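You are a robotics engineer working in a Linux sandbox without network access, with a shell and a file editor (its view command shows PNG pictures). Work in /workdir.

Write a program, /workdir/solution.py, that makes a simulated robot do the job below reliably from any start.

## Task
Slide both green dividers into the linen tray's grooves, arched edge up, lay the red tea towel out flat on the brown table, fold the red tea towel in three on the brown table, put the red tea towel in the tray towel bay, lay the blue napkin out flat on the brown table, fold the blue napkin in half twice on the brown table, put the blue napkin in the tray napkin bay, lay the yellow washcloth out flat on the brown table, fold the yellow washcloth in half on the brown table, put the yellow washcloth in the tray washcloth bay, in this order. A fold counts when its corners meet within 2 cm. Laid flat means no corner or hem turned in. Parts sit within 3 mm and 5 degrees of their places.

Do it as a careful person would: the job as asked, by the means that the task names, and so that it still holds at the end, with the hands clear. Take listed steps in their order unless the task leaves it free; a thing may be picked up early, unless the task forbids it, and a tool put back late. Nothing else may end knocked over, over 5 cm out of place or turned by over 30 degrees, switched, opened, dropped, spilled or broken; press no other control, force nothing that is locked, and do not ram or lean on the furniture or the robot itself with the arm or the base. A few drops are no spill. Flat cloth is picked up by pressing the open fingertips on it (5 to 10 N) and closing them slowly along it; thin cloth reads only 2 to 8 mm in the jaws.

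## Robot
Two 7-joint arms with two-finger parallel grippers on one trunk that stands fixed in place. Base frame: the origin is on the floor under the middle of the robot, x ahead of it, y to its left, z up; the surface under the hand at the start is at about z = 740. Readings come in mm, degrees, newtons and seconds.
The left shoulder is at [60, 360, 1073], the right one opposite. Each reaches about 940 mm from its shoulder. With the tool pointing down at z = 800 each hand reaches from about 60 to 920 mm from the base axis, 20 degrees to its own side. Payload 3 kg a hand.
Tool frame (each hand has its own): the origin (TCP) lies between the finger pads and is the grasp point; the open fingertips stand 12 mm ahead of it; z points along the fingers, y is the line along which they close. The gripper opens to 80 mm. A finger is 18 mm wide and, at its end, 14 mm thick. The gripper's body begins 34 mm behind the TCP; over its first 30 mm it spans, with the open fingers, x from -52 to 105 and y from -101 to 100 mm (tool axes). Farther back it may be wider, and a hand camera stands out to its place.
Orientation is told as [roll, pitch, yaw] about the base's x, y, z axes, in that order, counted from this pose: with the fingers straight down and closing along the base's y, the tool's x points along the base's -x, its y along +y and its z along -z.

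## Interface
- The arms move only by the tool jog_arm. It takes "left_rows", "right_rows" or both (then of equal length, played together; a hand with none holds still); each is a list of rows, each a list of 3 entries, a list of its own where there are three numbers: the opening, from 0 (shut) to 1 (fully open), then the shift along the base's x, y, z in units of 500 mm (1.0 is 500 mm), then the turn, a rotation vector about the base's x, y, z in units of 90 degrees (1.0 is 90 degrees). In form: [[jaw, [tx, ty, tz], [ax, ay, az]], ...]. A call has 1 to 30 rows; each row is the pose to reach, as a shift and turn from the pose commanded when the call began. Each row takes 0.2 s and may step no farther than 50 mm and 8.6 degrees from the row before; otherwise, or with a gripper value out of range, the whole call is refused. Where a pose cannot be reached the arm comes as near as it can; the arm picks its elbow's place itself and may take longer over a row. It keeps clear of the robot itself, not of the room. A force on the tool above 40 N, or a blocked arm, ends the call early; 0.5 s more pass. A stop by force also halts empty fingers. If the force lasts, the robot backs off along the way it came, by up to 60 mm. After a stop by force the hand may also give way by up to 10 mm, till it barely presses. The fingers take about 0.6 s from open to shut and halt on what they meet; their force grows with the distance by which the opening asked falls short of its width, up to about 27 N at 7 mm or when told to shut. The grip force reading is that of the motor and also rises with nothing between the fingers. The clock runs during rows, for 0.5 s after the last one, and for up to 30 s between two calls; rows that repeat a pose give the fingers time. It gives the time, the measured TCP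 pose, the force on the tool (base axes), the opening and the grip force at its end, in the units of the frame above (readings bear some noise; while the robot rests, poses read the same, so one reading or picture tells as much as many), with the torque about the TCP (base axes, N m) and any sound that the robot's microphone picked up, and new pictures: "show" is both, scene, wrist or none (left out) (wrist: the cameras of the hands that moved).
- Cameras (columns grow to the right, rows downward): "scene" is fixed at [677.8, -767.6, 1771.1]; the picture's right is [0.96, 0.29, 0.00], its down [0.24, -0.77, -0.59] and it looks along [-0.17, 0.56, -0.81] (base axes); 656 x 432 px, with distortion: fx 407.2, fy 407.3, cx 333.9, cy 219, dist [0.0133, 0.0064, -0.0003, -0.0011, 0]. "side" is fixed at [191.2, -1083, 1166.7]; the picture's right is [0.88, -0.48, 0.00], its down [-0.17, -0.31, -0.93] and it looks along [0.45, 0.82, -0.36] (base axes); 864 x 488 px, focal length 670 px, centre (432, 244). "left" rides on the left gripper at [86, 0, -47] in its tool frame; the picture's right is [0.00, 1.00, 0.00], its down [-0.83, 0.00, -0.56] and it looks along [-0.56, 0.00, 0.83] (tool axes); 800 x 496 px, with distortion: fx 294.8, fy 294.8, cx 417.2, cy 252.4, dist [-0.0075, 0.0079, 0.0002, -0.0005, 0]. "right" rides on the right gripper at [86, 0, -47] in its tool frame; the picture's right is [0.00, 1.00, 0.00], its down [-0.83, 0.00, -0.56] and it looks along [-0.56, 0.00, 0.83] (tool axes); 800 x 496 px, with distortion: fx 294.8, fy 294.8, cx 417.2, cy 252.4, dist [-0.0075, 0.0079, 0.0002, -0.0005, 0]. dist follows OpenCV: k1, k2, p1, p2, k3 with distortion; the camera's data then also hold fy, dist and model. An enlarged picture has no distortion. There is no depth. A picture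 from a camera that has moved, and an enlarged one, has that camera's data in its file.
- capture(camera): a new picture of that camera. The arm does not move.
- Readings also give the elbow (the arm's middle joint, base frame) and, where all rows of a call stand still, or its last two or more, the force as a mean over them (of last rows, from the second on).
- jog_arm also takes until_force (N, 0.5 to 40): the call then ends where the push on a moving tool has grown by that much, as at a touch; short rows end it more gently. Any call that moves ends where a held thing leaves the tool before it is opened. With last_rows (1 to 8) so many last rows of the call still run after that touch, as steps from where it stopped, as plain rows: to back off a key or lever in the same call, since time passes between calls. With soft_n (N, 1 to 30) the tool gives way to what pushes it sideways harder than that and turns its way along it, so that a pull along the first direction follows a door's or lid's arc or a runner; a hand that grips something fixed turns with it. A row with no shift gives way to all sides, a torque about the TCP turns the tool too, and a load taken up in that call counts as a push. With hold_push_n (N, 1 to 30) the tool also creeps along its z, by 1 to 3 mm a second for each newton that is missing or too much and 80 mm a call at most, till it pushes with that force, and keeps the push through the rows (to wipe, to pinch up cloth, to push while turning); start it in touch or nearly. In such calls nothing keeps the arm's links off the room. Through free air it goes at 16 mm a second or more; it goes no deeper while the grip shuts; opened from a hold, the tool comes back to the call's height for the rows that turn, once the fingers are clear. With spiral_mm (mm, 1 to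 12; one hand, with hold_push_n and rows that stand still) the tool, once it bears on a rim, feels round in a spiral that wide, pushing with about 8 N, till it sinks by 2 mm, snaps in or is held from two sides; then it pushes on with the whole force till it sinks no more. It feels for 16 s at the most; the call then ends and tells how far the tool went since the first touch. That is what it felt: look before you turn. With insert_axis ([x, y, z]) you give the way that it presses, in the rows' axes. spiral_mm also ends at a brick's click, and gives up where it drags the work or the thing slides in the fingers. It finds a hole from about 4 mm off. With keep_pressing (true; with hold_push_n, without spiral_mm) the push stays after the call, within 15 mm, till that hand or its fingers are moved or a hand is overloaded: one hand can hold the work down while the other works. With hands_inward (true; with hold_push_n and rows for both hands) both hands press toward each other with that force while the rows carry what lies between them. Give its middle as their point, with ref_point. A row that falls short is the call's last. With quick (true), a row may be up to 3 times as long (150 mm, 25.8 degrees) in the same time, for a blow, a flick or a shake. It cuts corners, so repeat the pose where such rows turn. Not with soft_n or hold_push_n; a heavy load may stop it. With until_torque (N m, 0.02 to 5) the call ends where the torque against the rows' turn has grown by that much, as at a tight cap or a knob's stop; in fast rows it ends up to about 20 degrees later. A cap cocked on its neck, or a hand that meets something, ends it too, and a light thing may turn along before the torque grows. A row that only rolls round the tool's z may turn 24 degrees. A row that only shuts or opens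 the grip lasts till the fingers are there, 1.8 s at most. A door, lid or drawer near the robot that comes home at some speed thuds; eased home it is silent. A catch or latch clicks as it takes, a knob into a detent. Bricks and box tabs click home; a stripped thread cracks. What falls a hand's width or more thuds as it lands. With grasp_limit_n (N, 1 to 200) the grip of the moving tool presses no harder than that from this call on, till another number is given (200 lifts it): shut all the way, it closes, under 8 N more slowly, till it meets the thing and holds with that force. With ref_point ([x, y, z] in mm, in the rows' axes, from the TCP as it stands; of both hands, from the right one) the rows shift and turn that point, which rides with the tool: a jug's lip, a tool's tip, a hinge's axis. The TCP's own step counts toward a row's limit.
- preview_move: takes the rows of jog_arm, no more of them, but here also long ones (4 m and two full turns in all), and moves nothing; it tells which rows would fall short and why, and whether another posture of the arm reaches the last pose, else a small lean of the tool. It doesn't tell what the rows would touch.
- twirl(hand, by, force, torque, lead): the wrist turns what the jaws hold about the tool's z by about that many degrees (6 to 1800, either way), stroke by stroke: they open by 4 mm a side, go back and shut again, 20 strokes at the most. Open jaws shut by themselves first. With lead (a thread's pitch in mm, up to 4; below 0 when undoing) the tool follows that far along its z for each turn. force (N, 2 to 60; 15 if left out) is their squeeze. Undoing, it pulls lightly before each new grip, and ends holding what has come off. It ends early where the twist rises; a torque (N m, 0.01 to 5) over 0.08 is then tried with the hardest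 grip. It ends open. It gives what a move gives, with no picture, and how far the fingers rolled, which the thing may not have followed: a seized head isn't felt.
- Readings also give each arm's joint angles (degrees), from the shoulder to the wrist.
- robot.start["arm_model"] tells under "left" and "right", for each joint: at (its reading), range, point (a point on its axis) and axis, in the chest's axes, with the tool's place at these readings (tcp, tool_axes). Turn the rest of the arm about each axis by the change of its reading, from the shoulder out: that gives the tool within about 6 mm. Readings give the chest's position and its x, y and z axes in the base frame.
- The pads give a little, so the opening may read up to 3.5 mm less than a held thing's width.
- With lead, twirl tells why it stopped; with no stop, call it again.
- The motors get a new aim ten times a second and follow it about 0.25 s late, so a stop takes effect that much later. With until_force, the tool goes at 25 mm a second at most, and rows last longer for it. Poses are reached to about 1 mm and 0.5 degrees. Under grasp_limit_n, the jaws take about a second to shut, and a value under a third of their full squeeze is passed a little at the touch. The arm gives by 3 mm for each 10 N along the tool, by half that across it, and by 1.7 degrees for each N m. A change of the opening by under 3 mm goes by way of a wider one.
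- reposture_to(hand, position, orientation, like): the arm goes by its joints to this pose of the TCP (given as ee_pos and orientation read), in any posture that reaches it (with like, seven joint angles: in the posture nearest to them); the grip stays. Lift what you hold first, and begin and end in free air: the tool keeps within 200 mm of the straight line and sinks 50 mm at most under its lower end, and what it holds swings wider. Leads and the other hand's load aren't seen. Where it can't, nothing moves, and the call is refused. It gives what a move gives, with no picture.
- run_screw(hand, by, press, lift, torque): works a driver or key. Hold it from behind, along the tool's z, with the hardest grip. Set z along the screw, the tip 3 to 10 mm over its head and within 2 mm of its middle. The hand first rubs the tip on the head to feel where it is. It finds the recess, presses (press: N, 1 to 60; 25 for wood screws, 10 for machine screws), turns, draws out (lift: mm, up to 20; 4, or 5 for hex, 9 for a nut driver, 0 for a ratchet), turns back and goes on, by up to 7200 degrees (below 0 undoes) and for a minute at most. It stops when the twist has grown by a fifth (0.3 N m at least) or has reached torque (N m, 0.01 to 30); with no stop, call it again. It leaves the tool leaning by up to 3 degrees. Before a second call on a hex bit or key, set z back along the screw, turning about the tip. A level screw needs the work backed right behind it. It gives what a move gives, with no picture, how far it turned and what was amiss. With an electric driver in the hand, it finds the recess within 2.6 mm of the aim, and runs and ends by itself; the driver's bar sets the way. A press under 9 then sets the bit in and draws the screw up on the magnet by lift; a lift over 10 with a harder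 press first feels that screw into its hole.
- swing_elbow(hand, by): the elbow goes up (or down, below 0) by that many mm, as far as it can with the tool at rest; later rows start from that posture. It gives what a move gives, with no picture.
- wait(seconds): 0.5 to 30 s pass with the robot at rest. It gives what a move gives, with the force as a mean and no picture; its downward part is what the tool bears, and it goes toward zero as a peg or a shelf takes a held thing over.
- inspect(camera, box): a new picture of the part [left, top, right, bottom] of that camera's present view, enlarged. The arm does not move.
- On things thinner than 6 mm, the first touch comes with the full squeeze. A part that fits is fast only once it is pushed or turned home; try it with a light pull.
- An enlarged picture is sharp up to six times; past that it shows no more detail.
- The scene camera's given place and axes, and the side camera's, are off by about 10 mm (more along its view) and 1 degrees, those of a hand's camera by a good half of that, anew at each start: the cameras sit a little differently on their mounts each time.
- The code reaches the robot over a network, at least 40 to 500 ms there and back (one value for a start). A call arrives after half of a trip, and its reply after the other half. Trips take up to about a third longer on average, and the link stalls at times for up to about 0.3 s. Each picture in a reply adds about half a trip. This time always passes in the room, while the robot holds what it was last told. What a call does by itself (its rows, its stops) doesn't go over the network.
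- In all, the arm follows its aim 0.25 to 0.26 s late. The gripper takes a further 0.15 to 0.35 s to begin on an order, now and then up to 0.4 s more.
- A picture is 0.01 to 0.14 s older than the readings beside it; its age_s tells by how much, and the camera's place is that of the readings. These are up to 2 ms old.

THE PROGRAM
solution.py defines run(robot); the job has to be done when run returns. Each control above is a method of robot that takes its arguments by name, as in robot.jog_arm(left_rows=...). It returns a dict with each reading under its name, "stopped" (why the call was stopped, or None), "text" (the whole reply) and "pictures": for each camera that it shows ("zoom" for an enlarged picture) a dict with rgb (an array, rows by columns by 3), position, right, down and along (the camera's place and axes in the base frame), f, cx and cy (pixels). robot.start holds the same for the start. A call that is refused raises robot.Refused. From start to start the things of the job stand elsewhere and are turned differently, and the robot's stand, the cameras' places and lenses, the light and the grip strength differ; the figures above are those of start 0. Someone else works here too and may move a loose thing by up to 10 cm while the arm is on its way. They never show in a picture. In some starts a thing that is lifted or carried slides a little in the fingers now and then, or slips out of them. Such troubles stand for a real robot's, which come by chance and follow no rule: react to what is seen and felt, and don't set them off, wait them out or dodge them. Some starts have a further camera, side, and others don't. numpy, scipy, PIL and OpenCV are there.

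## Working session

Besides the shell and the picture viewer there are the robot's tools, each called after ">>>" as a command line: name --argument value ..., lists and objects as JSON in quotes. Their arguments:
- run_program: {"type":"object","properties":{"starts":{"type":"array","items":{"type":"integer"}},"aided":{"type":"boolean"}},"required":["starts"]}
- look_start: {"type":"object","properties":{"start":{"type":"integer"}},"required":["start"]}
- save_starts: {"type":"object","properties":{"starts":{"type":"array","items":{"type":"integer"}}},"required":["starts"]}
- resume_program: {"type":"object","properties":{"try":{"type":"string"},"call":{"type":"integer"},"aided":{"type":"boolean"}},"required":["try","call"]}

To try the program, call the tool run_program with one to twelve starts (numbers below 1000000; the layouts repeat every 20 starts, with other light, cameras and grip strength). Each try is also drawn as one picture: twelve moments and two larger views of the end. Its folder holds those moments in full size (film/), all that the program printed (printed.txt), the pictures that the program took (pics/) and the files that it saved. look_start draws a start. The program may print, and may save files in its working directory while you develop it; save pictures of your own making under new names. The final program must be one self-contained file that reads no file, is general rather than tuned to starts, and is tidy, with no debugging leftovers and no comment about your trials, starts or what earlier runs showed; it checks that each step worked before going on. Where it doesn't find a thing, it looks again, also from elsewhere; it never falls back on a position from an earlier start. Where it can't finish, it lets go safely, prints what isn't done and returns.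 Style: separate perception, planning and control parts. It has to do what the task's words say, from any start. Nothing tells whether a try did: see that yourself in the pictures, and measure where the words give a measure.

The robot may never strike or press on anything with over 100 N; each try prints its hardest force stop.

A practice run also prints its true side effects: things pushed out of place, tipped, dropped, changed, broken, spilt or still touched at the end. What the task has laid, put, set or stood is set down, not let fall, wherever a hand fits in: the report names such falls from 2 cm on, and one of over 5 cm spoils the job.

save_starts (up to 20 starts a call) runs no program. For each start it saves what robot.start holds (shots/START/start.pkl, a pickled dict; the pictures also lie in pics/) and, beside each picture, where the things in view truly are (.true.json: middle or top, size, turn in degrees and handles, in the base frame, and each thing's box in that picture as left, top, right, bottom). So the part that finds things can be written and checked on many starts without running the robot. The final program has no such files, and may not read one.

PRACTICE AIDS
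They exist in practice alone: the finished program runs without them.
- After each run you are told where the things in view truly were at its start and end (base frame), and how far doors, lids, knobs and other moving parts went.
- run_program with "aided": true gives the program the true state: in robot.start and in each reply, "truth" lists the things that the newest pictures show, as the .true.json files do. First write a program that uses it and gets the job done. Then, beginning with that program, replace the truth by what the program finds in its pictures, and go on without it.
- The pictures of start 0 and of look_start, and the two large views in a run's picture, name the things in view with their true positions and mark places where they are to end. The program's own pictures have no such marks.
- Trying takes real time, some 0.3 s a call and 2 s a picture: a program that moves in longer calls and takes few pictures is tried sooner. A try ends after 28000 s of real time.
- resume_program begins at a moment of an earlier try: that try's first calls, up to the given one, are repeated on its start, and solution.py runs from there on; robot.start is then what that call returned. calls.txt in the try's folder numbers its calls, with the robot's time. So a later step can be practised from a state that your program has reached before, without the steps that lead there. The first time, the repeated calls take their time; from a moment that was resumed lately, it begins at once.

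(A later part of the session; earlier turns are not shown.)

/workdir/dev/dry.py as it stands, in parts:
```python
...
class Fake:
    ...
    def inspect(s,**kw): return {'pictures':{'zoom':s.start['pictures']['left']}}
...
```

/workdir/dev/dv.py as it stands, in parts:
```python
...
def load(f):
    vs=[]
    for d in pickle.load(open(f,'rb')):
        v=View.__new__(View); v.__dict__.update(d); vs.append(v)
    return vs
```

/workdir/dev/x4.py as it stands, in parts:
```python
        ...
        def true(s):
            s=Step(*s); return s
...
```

View /workdir/v/a.png

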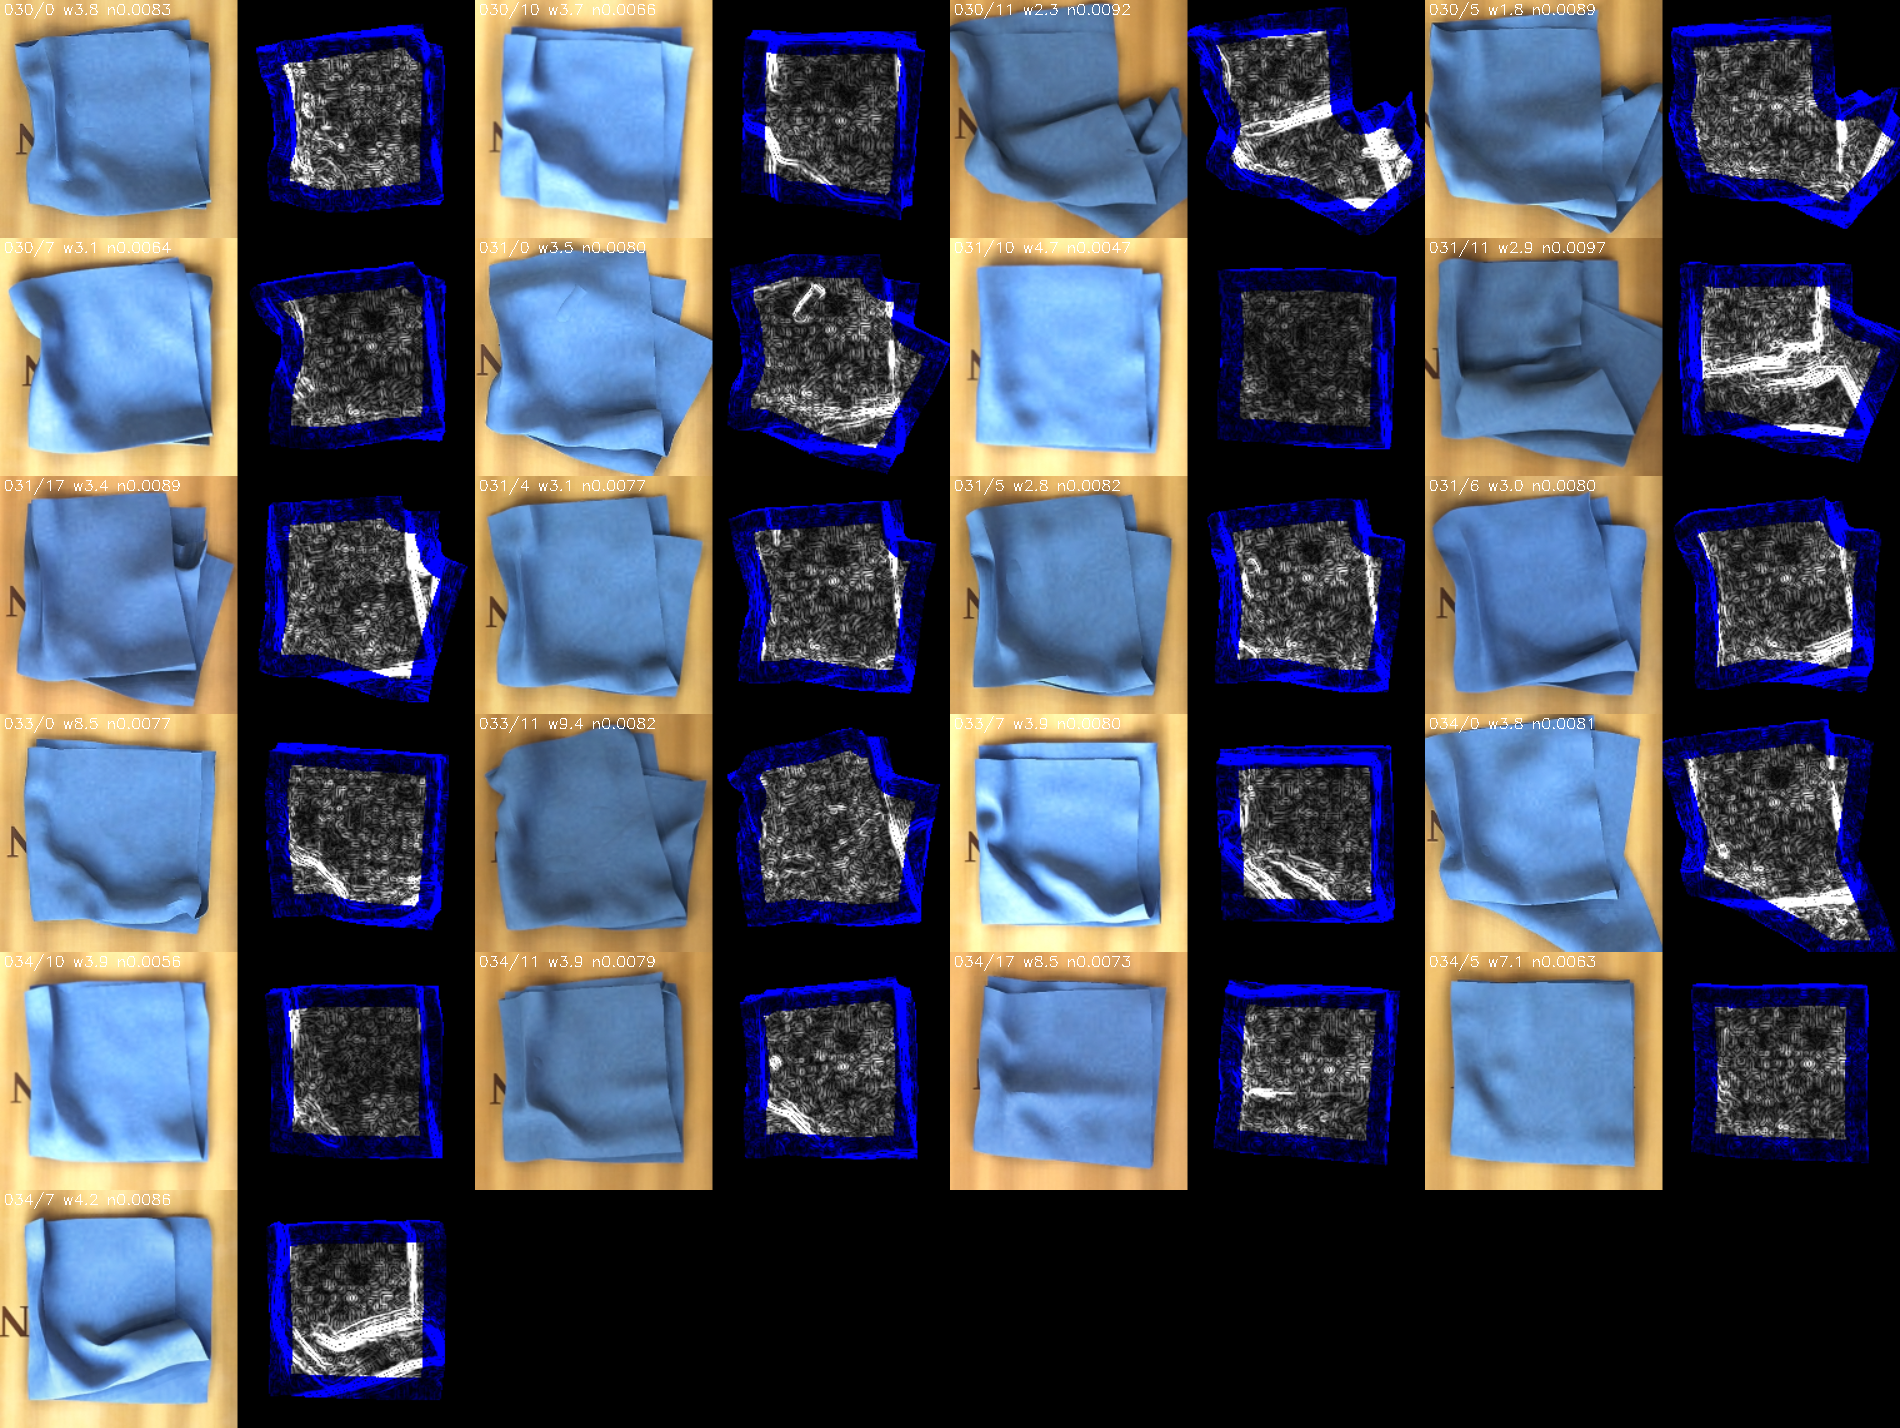

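```bash
cd /workdir; ls runs/025_start11/pics | tail -8; ls runs/025_start11/film; python3 dev/sheet.py v/a.png 4 400 $(ls runs/025_start11/pics/*.png | tail -7) $(ls runs/025_start11/film/* | tail -1); cat dev/dbg2.py | head -70; cat dev/debug.py | head -90; cat src/g_arms.py src/h_scene.py
```

```text
# ---- cloth dev hooks
def snap(arms,hands,tag):
    for h in hands:
        p=SPY[0].r.inspect(camera=h,box=[267,230,567,416])['pictures']['zoom']
        cv2.imwrite(f'f{SPY[0].n:03d}_{tag}_{h[0]}.jpg',cv2.resize(p['rgb'][:,:,::-1],(400,248),interpolation=cv2.INTER_AREA))
def far_snap(at,tag,half=230):
    "zoom of the fixed cameras round a place; refreshes the truth"
    for cam in ('scene','side'):
        c=SPY[0].start['pictures'].get(cam)
        if not c: continue
        d=at-vec(*c['position']); z=d@c['along']; u=c['cx']+c['f']*(d@c['right'])/z; v=c['cy']+c['f']*(d@c['down'])/z; r=c['f']*half/z
        H,W=c['rgb'].shape[:2]; u=np.clip(u,r*1.2,W-r*1.2); v=np.clip(v,r,H-r)
        p=SPY[0].inspect(camera=cam,box=[int(u-r*1.2),int(v-r),int(u+r*1.2),int(v+r)])['pictures']['zoom']
        cv2.imwrite(f's{SPY[0].n:03d}_{tag}_{cam}.jpg',cv2.resize(p['rgb'][:,:,::-1],(480,400),interpolation=cv2.INTER_AREA))
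LAST={}
def _looked(o,s,cloth):
    f=Frame(o); sides=[round(x) for x in f.sides]
    log('   LOOK',cloth.colour,'area %.3f'%(o.area/cloth.length/cloth.width),'sides',sides,'cut',f.cut.round(),'bulge',round(f.bulge),'at',o.centre)
    LAST.update(o=o,name=f'o{SPY[0].n:03d}{cloth.colour[0]}.jpg',text=' '.join(map(str,sides))+' c%d '%f.cut.max()+LAST.pop('tag',''))
    draw(o,LAST['name'],text=LAST['text'])
    if SAVE: pickle.dump((cv2.imencode('.png',o.plan.rgb)[1],o.plan.origin,np.packbits(o.plan.seen),cloth.colour,s.scene.near_x,s.scene.wall_y),open(f'p{SPY[0].n:03d}.pkl','wb'))
SAVE=True
wrap(ClothHands,'look',_looked)
_hold=ClothHands.holding
def _holding(s,cloth,hand,nip):
    w=LAST.setdefault('w',[]); r=_hold(s,cloth,hand,nip)
    if sys._getframe(1).f_code.co_name!='pinch': w.append(s.arms.width(hand)); LAST.get('athold',lambda *a:0)([hand])
    elif not r: log('NOTE re%.1f/%.1f'%(s.arms.width(hand),s.arms.pose(hand).at[2]-752.6))
    return r
ClothHands.holding=_holding
def _pinched(r,s,cloth,grips,*a,**k):
    who=sys._getframe(2).f_code.co_name; P=[g.pinch for g in grips.values()]
    log('   PINCH',who,bool(r),LAST.pop('w',None))
    if 'o' in LAST: draw(LAST['o'],LAST['name'],marks=[p.at for p in P],lines=[(p.at,p.at-30*p.inward) for p in P],text=LAST['text']+' '+who[:6]+('' if r else ' X'))
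wrap(ClothHands,'pinch',_pinched)
def quick_scene(robot):
    arms=Arms(robot); scene=Scene(arms); scene.survey()
    arms.go("left", HOME["left"]); DividerFitter(arms, scene).fit_both()
    log('scene',scene.table_z,scene.near_x,scene.wall_y,scene.rest_y)
    return arms,scene
def truth(cloth,tag=''):
    t=SPY[0].T.get(cloth.name); log('   TRUTH',tag,cloth.colour,{k:v for k,v in (t or {}).items() if k not in('name','box')})
# ---- dev harness
import pickle, sys, traceback, os
np.set_printoptions(precision=1,suppress=True,linewidth=200)
_LOG=[]
def log(*a):
    if not _LOG: _LOG.append(open('log.txt','w'))
    print(*a,file=_LOG[0],flush=True)
class Spy:
    def __init__(s,r): s.r=r; s.start=r.start; s.Refused=r.Refused; s.n=0; s.T={}
    def __getattr__(s,name):
        def f(**kw):
            try: r=getattr(s.r,name)(**kw); s.n+=1
            except s.Refused as e: log('   REFUSED',name,str(e)[:200]); raise
            for t in r.get('truth') or []: s.T[t['name']]=t
            who=[]; fr=sys._getframe(1)
            while fr and len(who)<2:
                c=fr.f_code.co_name
                if c not in ('move','go','rise','view','picture','view_from','f','<listcomp>','<dictcomp>') and not c.startswith('_'): who.append(c)
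                fr=fr.f_back
            if 'left_ee_pos' in r:
                hs=[h for h in HANDS if h+'_rows' in kw] or HANDS
                log(f"[{s.n}] {'<'.join(who)} t={r['t']:.1f}",*[k[:4] for k in kw if 'rows' not in k],('STOP '+r['stopped'][8:100]) if r['stopped'] else '',*[f"{h[0]}:{r[h+'_ee_pos']}{r[h+'_orientation']} F{np.array(r[h+'_contact_force'])} w{r[h+'_gripper_width']} g{r[h+'_finger_force']} J{[round(a) for a in r[h+'_joint angles']]} E{[round(a) for a in r[h+'_elbow']]}".replace(', ',',') for h in hs],*[(k+str(r[k]))[:150] for k in r if 'reach' in k or 'sound' in k or 'short' in k])
            else: log(f"[{s.n}] {name} {'<'.join(who)}")
            return r
        return f
def which(robot):
    return min(KEYS,key=lambda k:size(vec(*KEYS[k])-robot.start['right_ee_pos'][:2]))
def wrap(owner,name,after):
    g=owner[name] if isinstance(owner,dict) else getattr(owner,name)
    def _w(*a,**k):
        r=g(*a,**k); after(r,*a,**k); return r
    if isinstance(owner,dict): owner[name]=_w
    else: setattr(owner,name,_w)
SPY=[]
def dump(name,x): pickle.dump(x,open(f'{name}{SPY[0].n:03d}.pkl','wb'))
def _fd(r,views,z):
    for p in r: log('    DIV',p.at,'yaw %.1f'%((heading(p.axes[:,1]))%180-90),'arch',p.axes[:,2]*57.3)
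wrap(globals(),'find_dividers',_fd)
wrap(globals(),'fit_tray',lambda r,*a: log('    TRAY',r and (r.middle,round(r.angle,2))))
_run=run
def run(robot):
    s=Spy(robot); SPY.append(s)
    try: EXP(s,which(robot)) if 'EXP' in globals() else _run(s)
    except Exception: log(traceback.format_exc()); print(traceback.format_exc()[-300:])

# ======================================================================================
# Control: the arms
# ======================================================================================

Step = namedtuple("Step", "at axes opening", defaults=(None, None, None))
FLYING_Z = NOMINAL_TABLE + 140


def between(a, b, share):
    change = Rotation.from_matrix(b.axes @ a.axes.T).as_rotvec()
    return Pose(a.at + share * (b.at - a.at),
                Rotation.from_rotvec(share * change).as_matrix() @ a.axes)


def raised(pose, by):
    return Pose(pose.at + by * UP, pose.axes)


class Arms:
    """Moves the hands through poses in the base frame and takes their pictures."""

    def __init__(self, robot):
        self.robot, self.reading = robot, robot.start
        self.aim = {hand: self.pose(hand) for hand in HANDS}
        self.opening = {hand: FULL_OPENING for hand in HANDS}
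        self.mount = {hand: np.zeros(6) for hand in HANDS}

    def pose(self, hand):
        roll, pitch, yaw = self.reading[hand + "_orientation"]
        return Pose(vec(*self.reading[hand + "_ee_pos"]), tool(yaw, pitch, roll))

    def width(self, hand):
        return self.reading[hand + "_gripper_width"]

    def force(self, hand):
        return vec(*self.reading[hand + "_contact_force"])

    @staticmethod
    def blend(hand, start, goal, share):
        """The pose part of the way, turning through the wrist's range and not past its stop."""
        spin = twist(hand, goal) - twist(hand, start)
        spin += easy_yaw(hand, goal.at) - easy_yaw(hand, start.at)
        pose = between(start, Pose(goal.at, turn(UP, -spin) @ goal.axes), share)
        return within_reach(hand, Pose(pose.at, turn(UP, share * spin) @ pose.axes))

    def rows(self, paths, step):
        """For each hand, a pose and an opening per row; the hands pass their steps together."""
        rows = {hand: [(self.aim[hand], self.opening[hand])] for hand in paths}
        for steps in zip(*paths.values()):
            legs, count = {}, 1
            for hand, (at, axes, opening) in zip(paths, (Step(*s) for s in steps)):
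                start, before = rows[hand][-1]
                goal = Pose(start.at if at is None else at, start.axes if axes is None else axes)
                way = [self.blend(hand, start, goal, share) for share in np.linspace(0, 1, 21)]
                for a, b in zip(way, way[1:]):
                    count = max(count, math.ceil(20 * size(b.at - a.at) / step),
                                math.ceil(20 * angle_of(b.axes @ a.axes.T) / 8.3))
                legs[hand] = (start, goal, before if opening is None else opening)
            for hand, (start, goal, opening) in legs.items():
                for k in range(1, count + 1):
                    pose, last = self.blend(hand, start, goal, k / count), rows[hand][-1][0]
                    parts = math.ceil(size(pose.at - last.at) / 49.5)
                    rows[hand].append((pose if parts < 2 else between(last, pose, 1 / parts), opening))
        return {hand: hand_rows[1:] for hand, hand_rows in rows.items()}

    def orders(self, rows):
        """The rows as the robot takes them: shifts and turns from the present aim."""
        return {hand + "_rows": [
            [opening / FULL_OPENING, ((pose.at - self.aim[hand].at) / 500).tolist(),
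             (Rotation.from_matrix(pose.axes @ self.aim[hand].axes.T).as_rotvec(True) / 90).tolist()]
            for pose, opening in hand_rows] for hand, hand_rows in rows.items()}

    def can_move(self, paths):
        """Asks the robot whether it would get through these steps."""
        rows = {hand: r[::-math.ceil(len(r) / 30)][::-1] for hand, r in self.rows(paths, 48).items()}
        try:
            return "fall short" not in self.robot.preview_move(**self.orders(rows))["text"]
        except self.robot.Refused:
            return True

    def move(self, paths, step=48, hold=0, **options):
        """Runs each hand's list of steps; False if the robot ended the move early."""
        rows = {hand: r + r[-1:] * hold for hand, r in self.rows(paths, step).items()}
        for first in range(0, max(map(len, rows.values())), 30):
            part = {hand: r[first:first + 30] for hand, r in rows.items()}
            orders = self.orders(part)
            for hand in rows:
                self.aim[hand], self.opening[hand] = part[hand][-1]
            self.reading = self.robot.jog_arm(**orders, **options)
            yielding = "hold_push_n" in options or "soft_n" in options
            astray = any(size(self.pose(hand).at - self.aim[hand].at) > 9 for hand in rows)
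            failed = bool(self.reading["stopped"]) or astray and not yielding
            if failed:
                break
        for hand in rows:
            # Rows count from the commanded pose, which the robot does not tell: estimate it.
            self.aim[hand] = between(self.aim[hand], self.pose(hand), 1 if failed or yielding else 0.6)
        return not failed

    def tuck_elbow(self):
        """Swings the left elbow up if it has drifted out to its side, where the wall stands."""
        if self.reading["left_elbow"][1] > SHOULDER["left"][1] + 105 and abs(self.reading["left_joint angles"][2]) > 30:
            with contextlib.suppress(self.robot.Refused):
                self.reading = self.robot.swing_elbow(hand="left", by=60)

    def fly(self, hand, pose):
        """Takes a hand through free air by its joints, so that its elbow stays up and off the wall."""
        pose, start = within_reach(hand, pose), self.robot.start
        if size(self.aim[hand].at - pose.at) < 8 and angle_of(self.aim[hand].axes @ pose.axes.T) < 3:
            return True
        self.tuck_elbow()
        if self.aim[hand].at[2] < FLYING_Z - 20:
            self.rise([hand], FLYING_Z - self.aim[hand].at[2])
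        posture = upright_posture(start["arm_model"][hand], vec(*start["chest position"]), hand, pose)
        angles = Rotation.from_matrix(pose.axes @ tool().T).as_euler("xyz", degrees=True)
        try:
            self.reading = self.robot.reposture_to(hand=hand, position=pose.at.tolist(),
                                                   orientation=angles.tolist(), like=posture.tolist())
        except self.robot.Refused:
            return False
        self.aim[hand] = self.pose(hand)
        return size(self.aim[hand].at - pose.at) < 10

    def go(self, hand, pose=None, opening=None, **options):
        return self.move({hand: [Step(*(pose or (None, None)), opening)]}, **options)

    def rise(self, hands, by, **options):
        return self.move({hand: [raised(self.aim[hand], by)] for hand in hands}, **options)

    def settle(self, hand, pose, within=0.8):
        """Repeats an order till the hand stands where it is wanted."""
        for _ in range(4):
            now = self.pose(hand)
            if size(now.at - pose.at) < within and angle_of(now.axes @ pose.axes.T) < 0.4 * within:
                break
            self.go(hand, pose, hold=1)

    def push_down(self, hand, force, rows, **options):
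        """Lets the hand sink till it bears on something with this force."""
        return self.go(hand, hold=rows, hold_push_n=force, insert_axis=[0, 0, -1], **options)

    def picture(self, hand, box=None):
        reply = (self.robot.inspect(camera=hand, box=box) if box
                 else self.robot.capture(camera=hand))
        return next(iter(reply["pictures"].values()))

    def view(self, hand, zoom=None):
        """The hand camera's present view; with zoom, the half width of a box about its middle."""
        box = None
        if zoom:
            camera = self.robot.start["pictures"][hand]
            x, y, half = camera["cx"], camera["cy"], zoom * camera["f"]
            bottom = min(y + 0.62 * half, y + 0.37 * camera["f"])
            box = [int(x - half), max(int(bottom - 1.24 * half), 0), int(x + half), int(bottom)]
        return View(self.picture(hand, box), self.mount[hand])

    def view_from(self, hand, pose, zoom=None):
        self.fly(hand, pose)
        self.go(hand, pose, FULL_OPENING, hold=1)
        return self.view(hand, zoom)


# ======================================================================================
# Control: looking round
# ======================================================================================

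HOME = {"left": Pose(vec(380, 430, 1080), tool()), "right": Pose(vec(380, -430, 1080), tool())}
SURVEY_AT = {"left": vec(540, 250, NOMINAL_TABLE), "right": vec(600, -400, NOMINAL_TABLE)}
SURVEY_VIEWS = ((330, -45, 30), (330, -35, 0), (330, 35, 0), (330, 45, 30), (450, 0, 25))


class Scene:
    """What has been measured of the table and the tray."""

    def __init__(self, arms):
        self.arms = arms
        self.table_z = self.near_x = self.wall_y = self.tray = self.rest_at = self.rest_y = None
        self.first_views = {}

    def survey(self):
        """Calibrates both hand cameras on their halves of the table, and measures the table."""
        pictures = {hand: [] for hand in HANDS}
        for shift in (0, -60):
            for height, yaw, pitch in SURVEY_VIEWS:
                self.arms.move({hand: [viewpoint(SURVEY_AT[hand] + (shift, 0, 0), height, sign * yaw, pitch)]
                                for hand, sign in zip(HANDS, (-1, 1))}, hold=2, show="wrist")
                for hand in HANDS:
                    pictures[hand].append(self.arms.reading["pictures"].get(hand)
                                          or self.arms.picture(hand))
            results = {hand: calibrate(pictures[hand], SURVEY_AT[hand]) for hand in HANDS}
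            if all(mount is not None for mount, _ in results.values()):
                break
        else:
            raise Unfinished("the hand cameras found too little to calibrate on")
        for hand in HANDS:
            self.arms.mount[hand] = results[hand][0]
            self.first_views[hand] = View(pictures[hand][-1], results[hand][0])
        view = self.first_views["left"]
        self.table_z = table_height(results["left"][1])
        self.near_x = table_edge(view, self.table_z, 0, (180, 420), (-100, 500))
        self.wall_y = table_edge(view, self.table_z, 1, (500, 780), (self.near_x + 20, self.near_x + 400))
        self.find_tray(self.first_views["right"])

    def find_tray(self, view=None):
        """Searches the right half of the table for the tray, from several places if need be."""
        rim_z = self.table_z + TRAY_RIM
        for shift in ((0, 0), (0, -120), (-100, 0), (0, 140)):
            if view is None:
                pose = overhead("right", SURVEY_AT["right"] + (*shift, 0), 450, 0, 25)
                view = self.arms.view_from("right", pose)
            tray = fit_tray(view, rim_z, search_tray(view, rim_z))
            if tray and self.tray:
                self.tray = Tray(tray.middle, tray.angle + 180 * (tray.along @ self.tray.along < 0))
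            elif tray:
                self.tray = orient_tray(view, self.table_z + TRAY_FLOOR, tray)
            if tray:
                return
            view = None
        raise Unfinished("the tray was not found")

    def view_tray(self, spot_of, height, zoom):
        """A view from above a spot of the tray, on which the tray's pose is measured anew."""
        rim_z = self.table_z + TRAY_RIM
        for _ in range(3):
            facing = 180 + (self.tray.angle + 90) % 180 - 90
            pose = overhead("right", lifted(spot_of(self.tray), rim_z), height, facing)
            view = self.arms.view_from("right", pose, zoom)
            tray = fit_tray(view, rim_z, self.tray)
            if tray:
                self.tray = tray
                return view
            self.find_tray()
        raise Unfinished("the tray could not be measured")
ls: cannot access 'runs/025_start11/pics': No such file or directory
ls: cannot access 'runs/025_start11/film': No such file or directory
ls: cannot access 'runs/025_start11/pics/*.png': No such file or directory
ls: cannot access 'runs/025_start11/film/*': No such file or directory
Traceback (most recent call last):
  File "/workdir/dev/sheet.py", line 9, in <module>
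    H=max(i.shape[0] for i in ims); ims=[np.pad(i,((0,H-i.shape[0]),(0,0),(0,0))) for i in ims]
ValueError: max() iterable argument is empty
```

View /workdir/v/a.png

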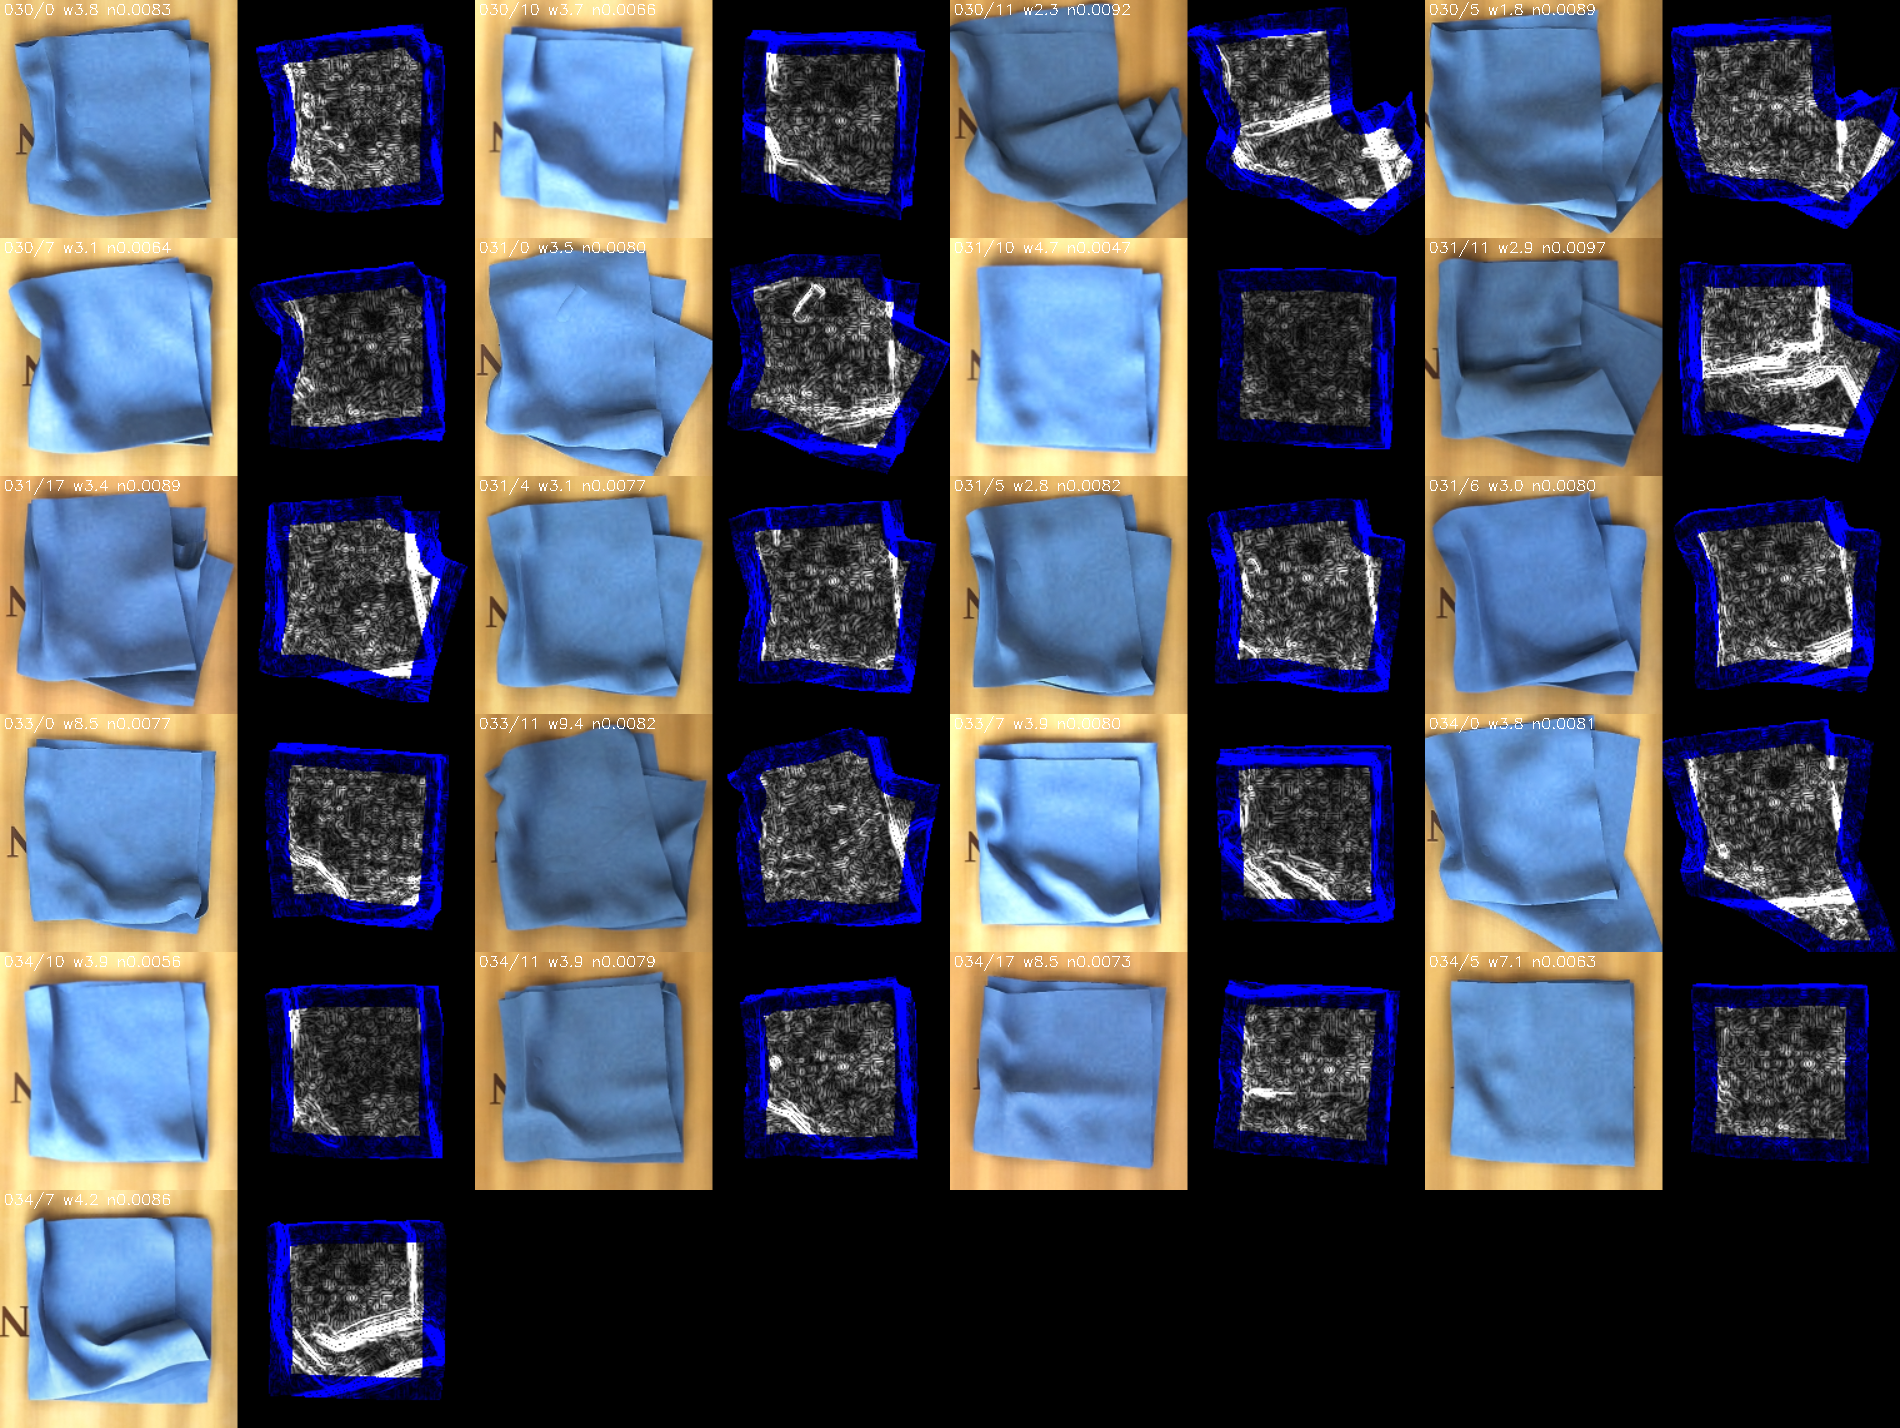

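```bash
cd /workdir; cp -r src dev/src_034; python3 - <<'EOF'
import json,glob
for s in range(20):
    for f in glob.glob(f'/workdir/shots/{s}/**/*.true.json',recursive=True):
        d=json.load(open(f)); d=d if isinstance(d,list) else d.get('things',d)
        r=[t for t in d if 'rest' in t['name']]
        if r: print(s,[v for k,v in r[0].items() if k not in('name','box','size')][:2],end='; '); break
EOF
PYTHONPATH=dev python3 - <<'EOF'
from ed import *
import inspect,ed
f='src/f_cloth_plan.py'
print(inspect.getsource(ed))
EOF
```

```text
0 [[803.0, -142.0, 750.0], -89.0]; 1 [[675.0, -151.0, 750.0], -81.0]; 2 [[704.0, -142.0, 750.0], -66.0]; 3 [[668.0, -118.0, 750.0], -90.0]; 4 [[752.0, -75.0, 750.0], -91.0]; 5 [[810.0, -130.0, 750.0], -88.0]; 6 [[798.0, -136.0, 750.0], -74.0]; 7 [[814.0, -135.0, 750.0], -83.0]; 8 [[638.0, -152.0, 750.0], -70.0]; 9 [[722.0, -135.0, 750.0], -110.0]; 10 [[789.0, -156.0, 750.0], -99.0]; 11 [[785.0, -136.0, 750.0], -74.0]; 12 [[674.0, -158.0, 750.0], -91.0]; 13 [[713.0, -85.0, 750.0], -101.0]; 14 [[738.0, -82.0, 750.0], -77.0]; 15 [[743.0, -135.0, 750.0], -96.0]; 16 [[736.0, -147.0, 750.0], -63.0]; 17 [[787.0, -154.0, 750.0], -96.0]; 18 [[705.0, -128.0, 750.0], -116.0]; 19 [[736.0, -128.0, 750.0], -116.0]; def sub(f,a,b):
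    f='/workdir/'+f; s=open(f).read(); assert s.count(a)==1,(f,s.count(a),a); open(f,'w').write(s.replace(a,b))
def between(f,a,b,new):
    f='/workdir/'+f; s=open(f).read(); assert s.count(a)==1,(f,s.count(a),a); i=s.index(a); j=s.index(b,i) if b else len(s); open(f,'w').write(s[:i]+new+s[j:])
```

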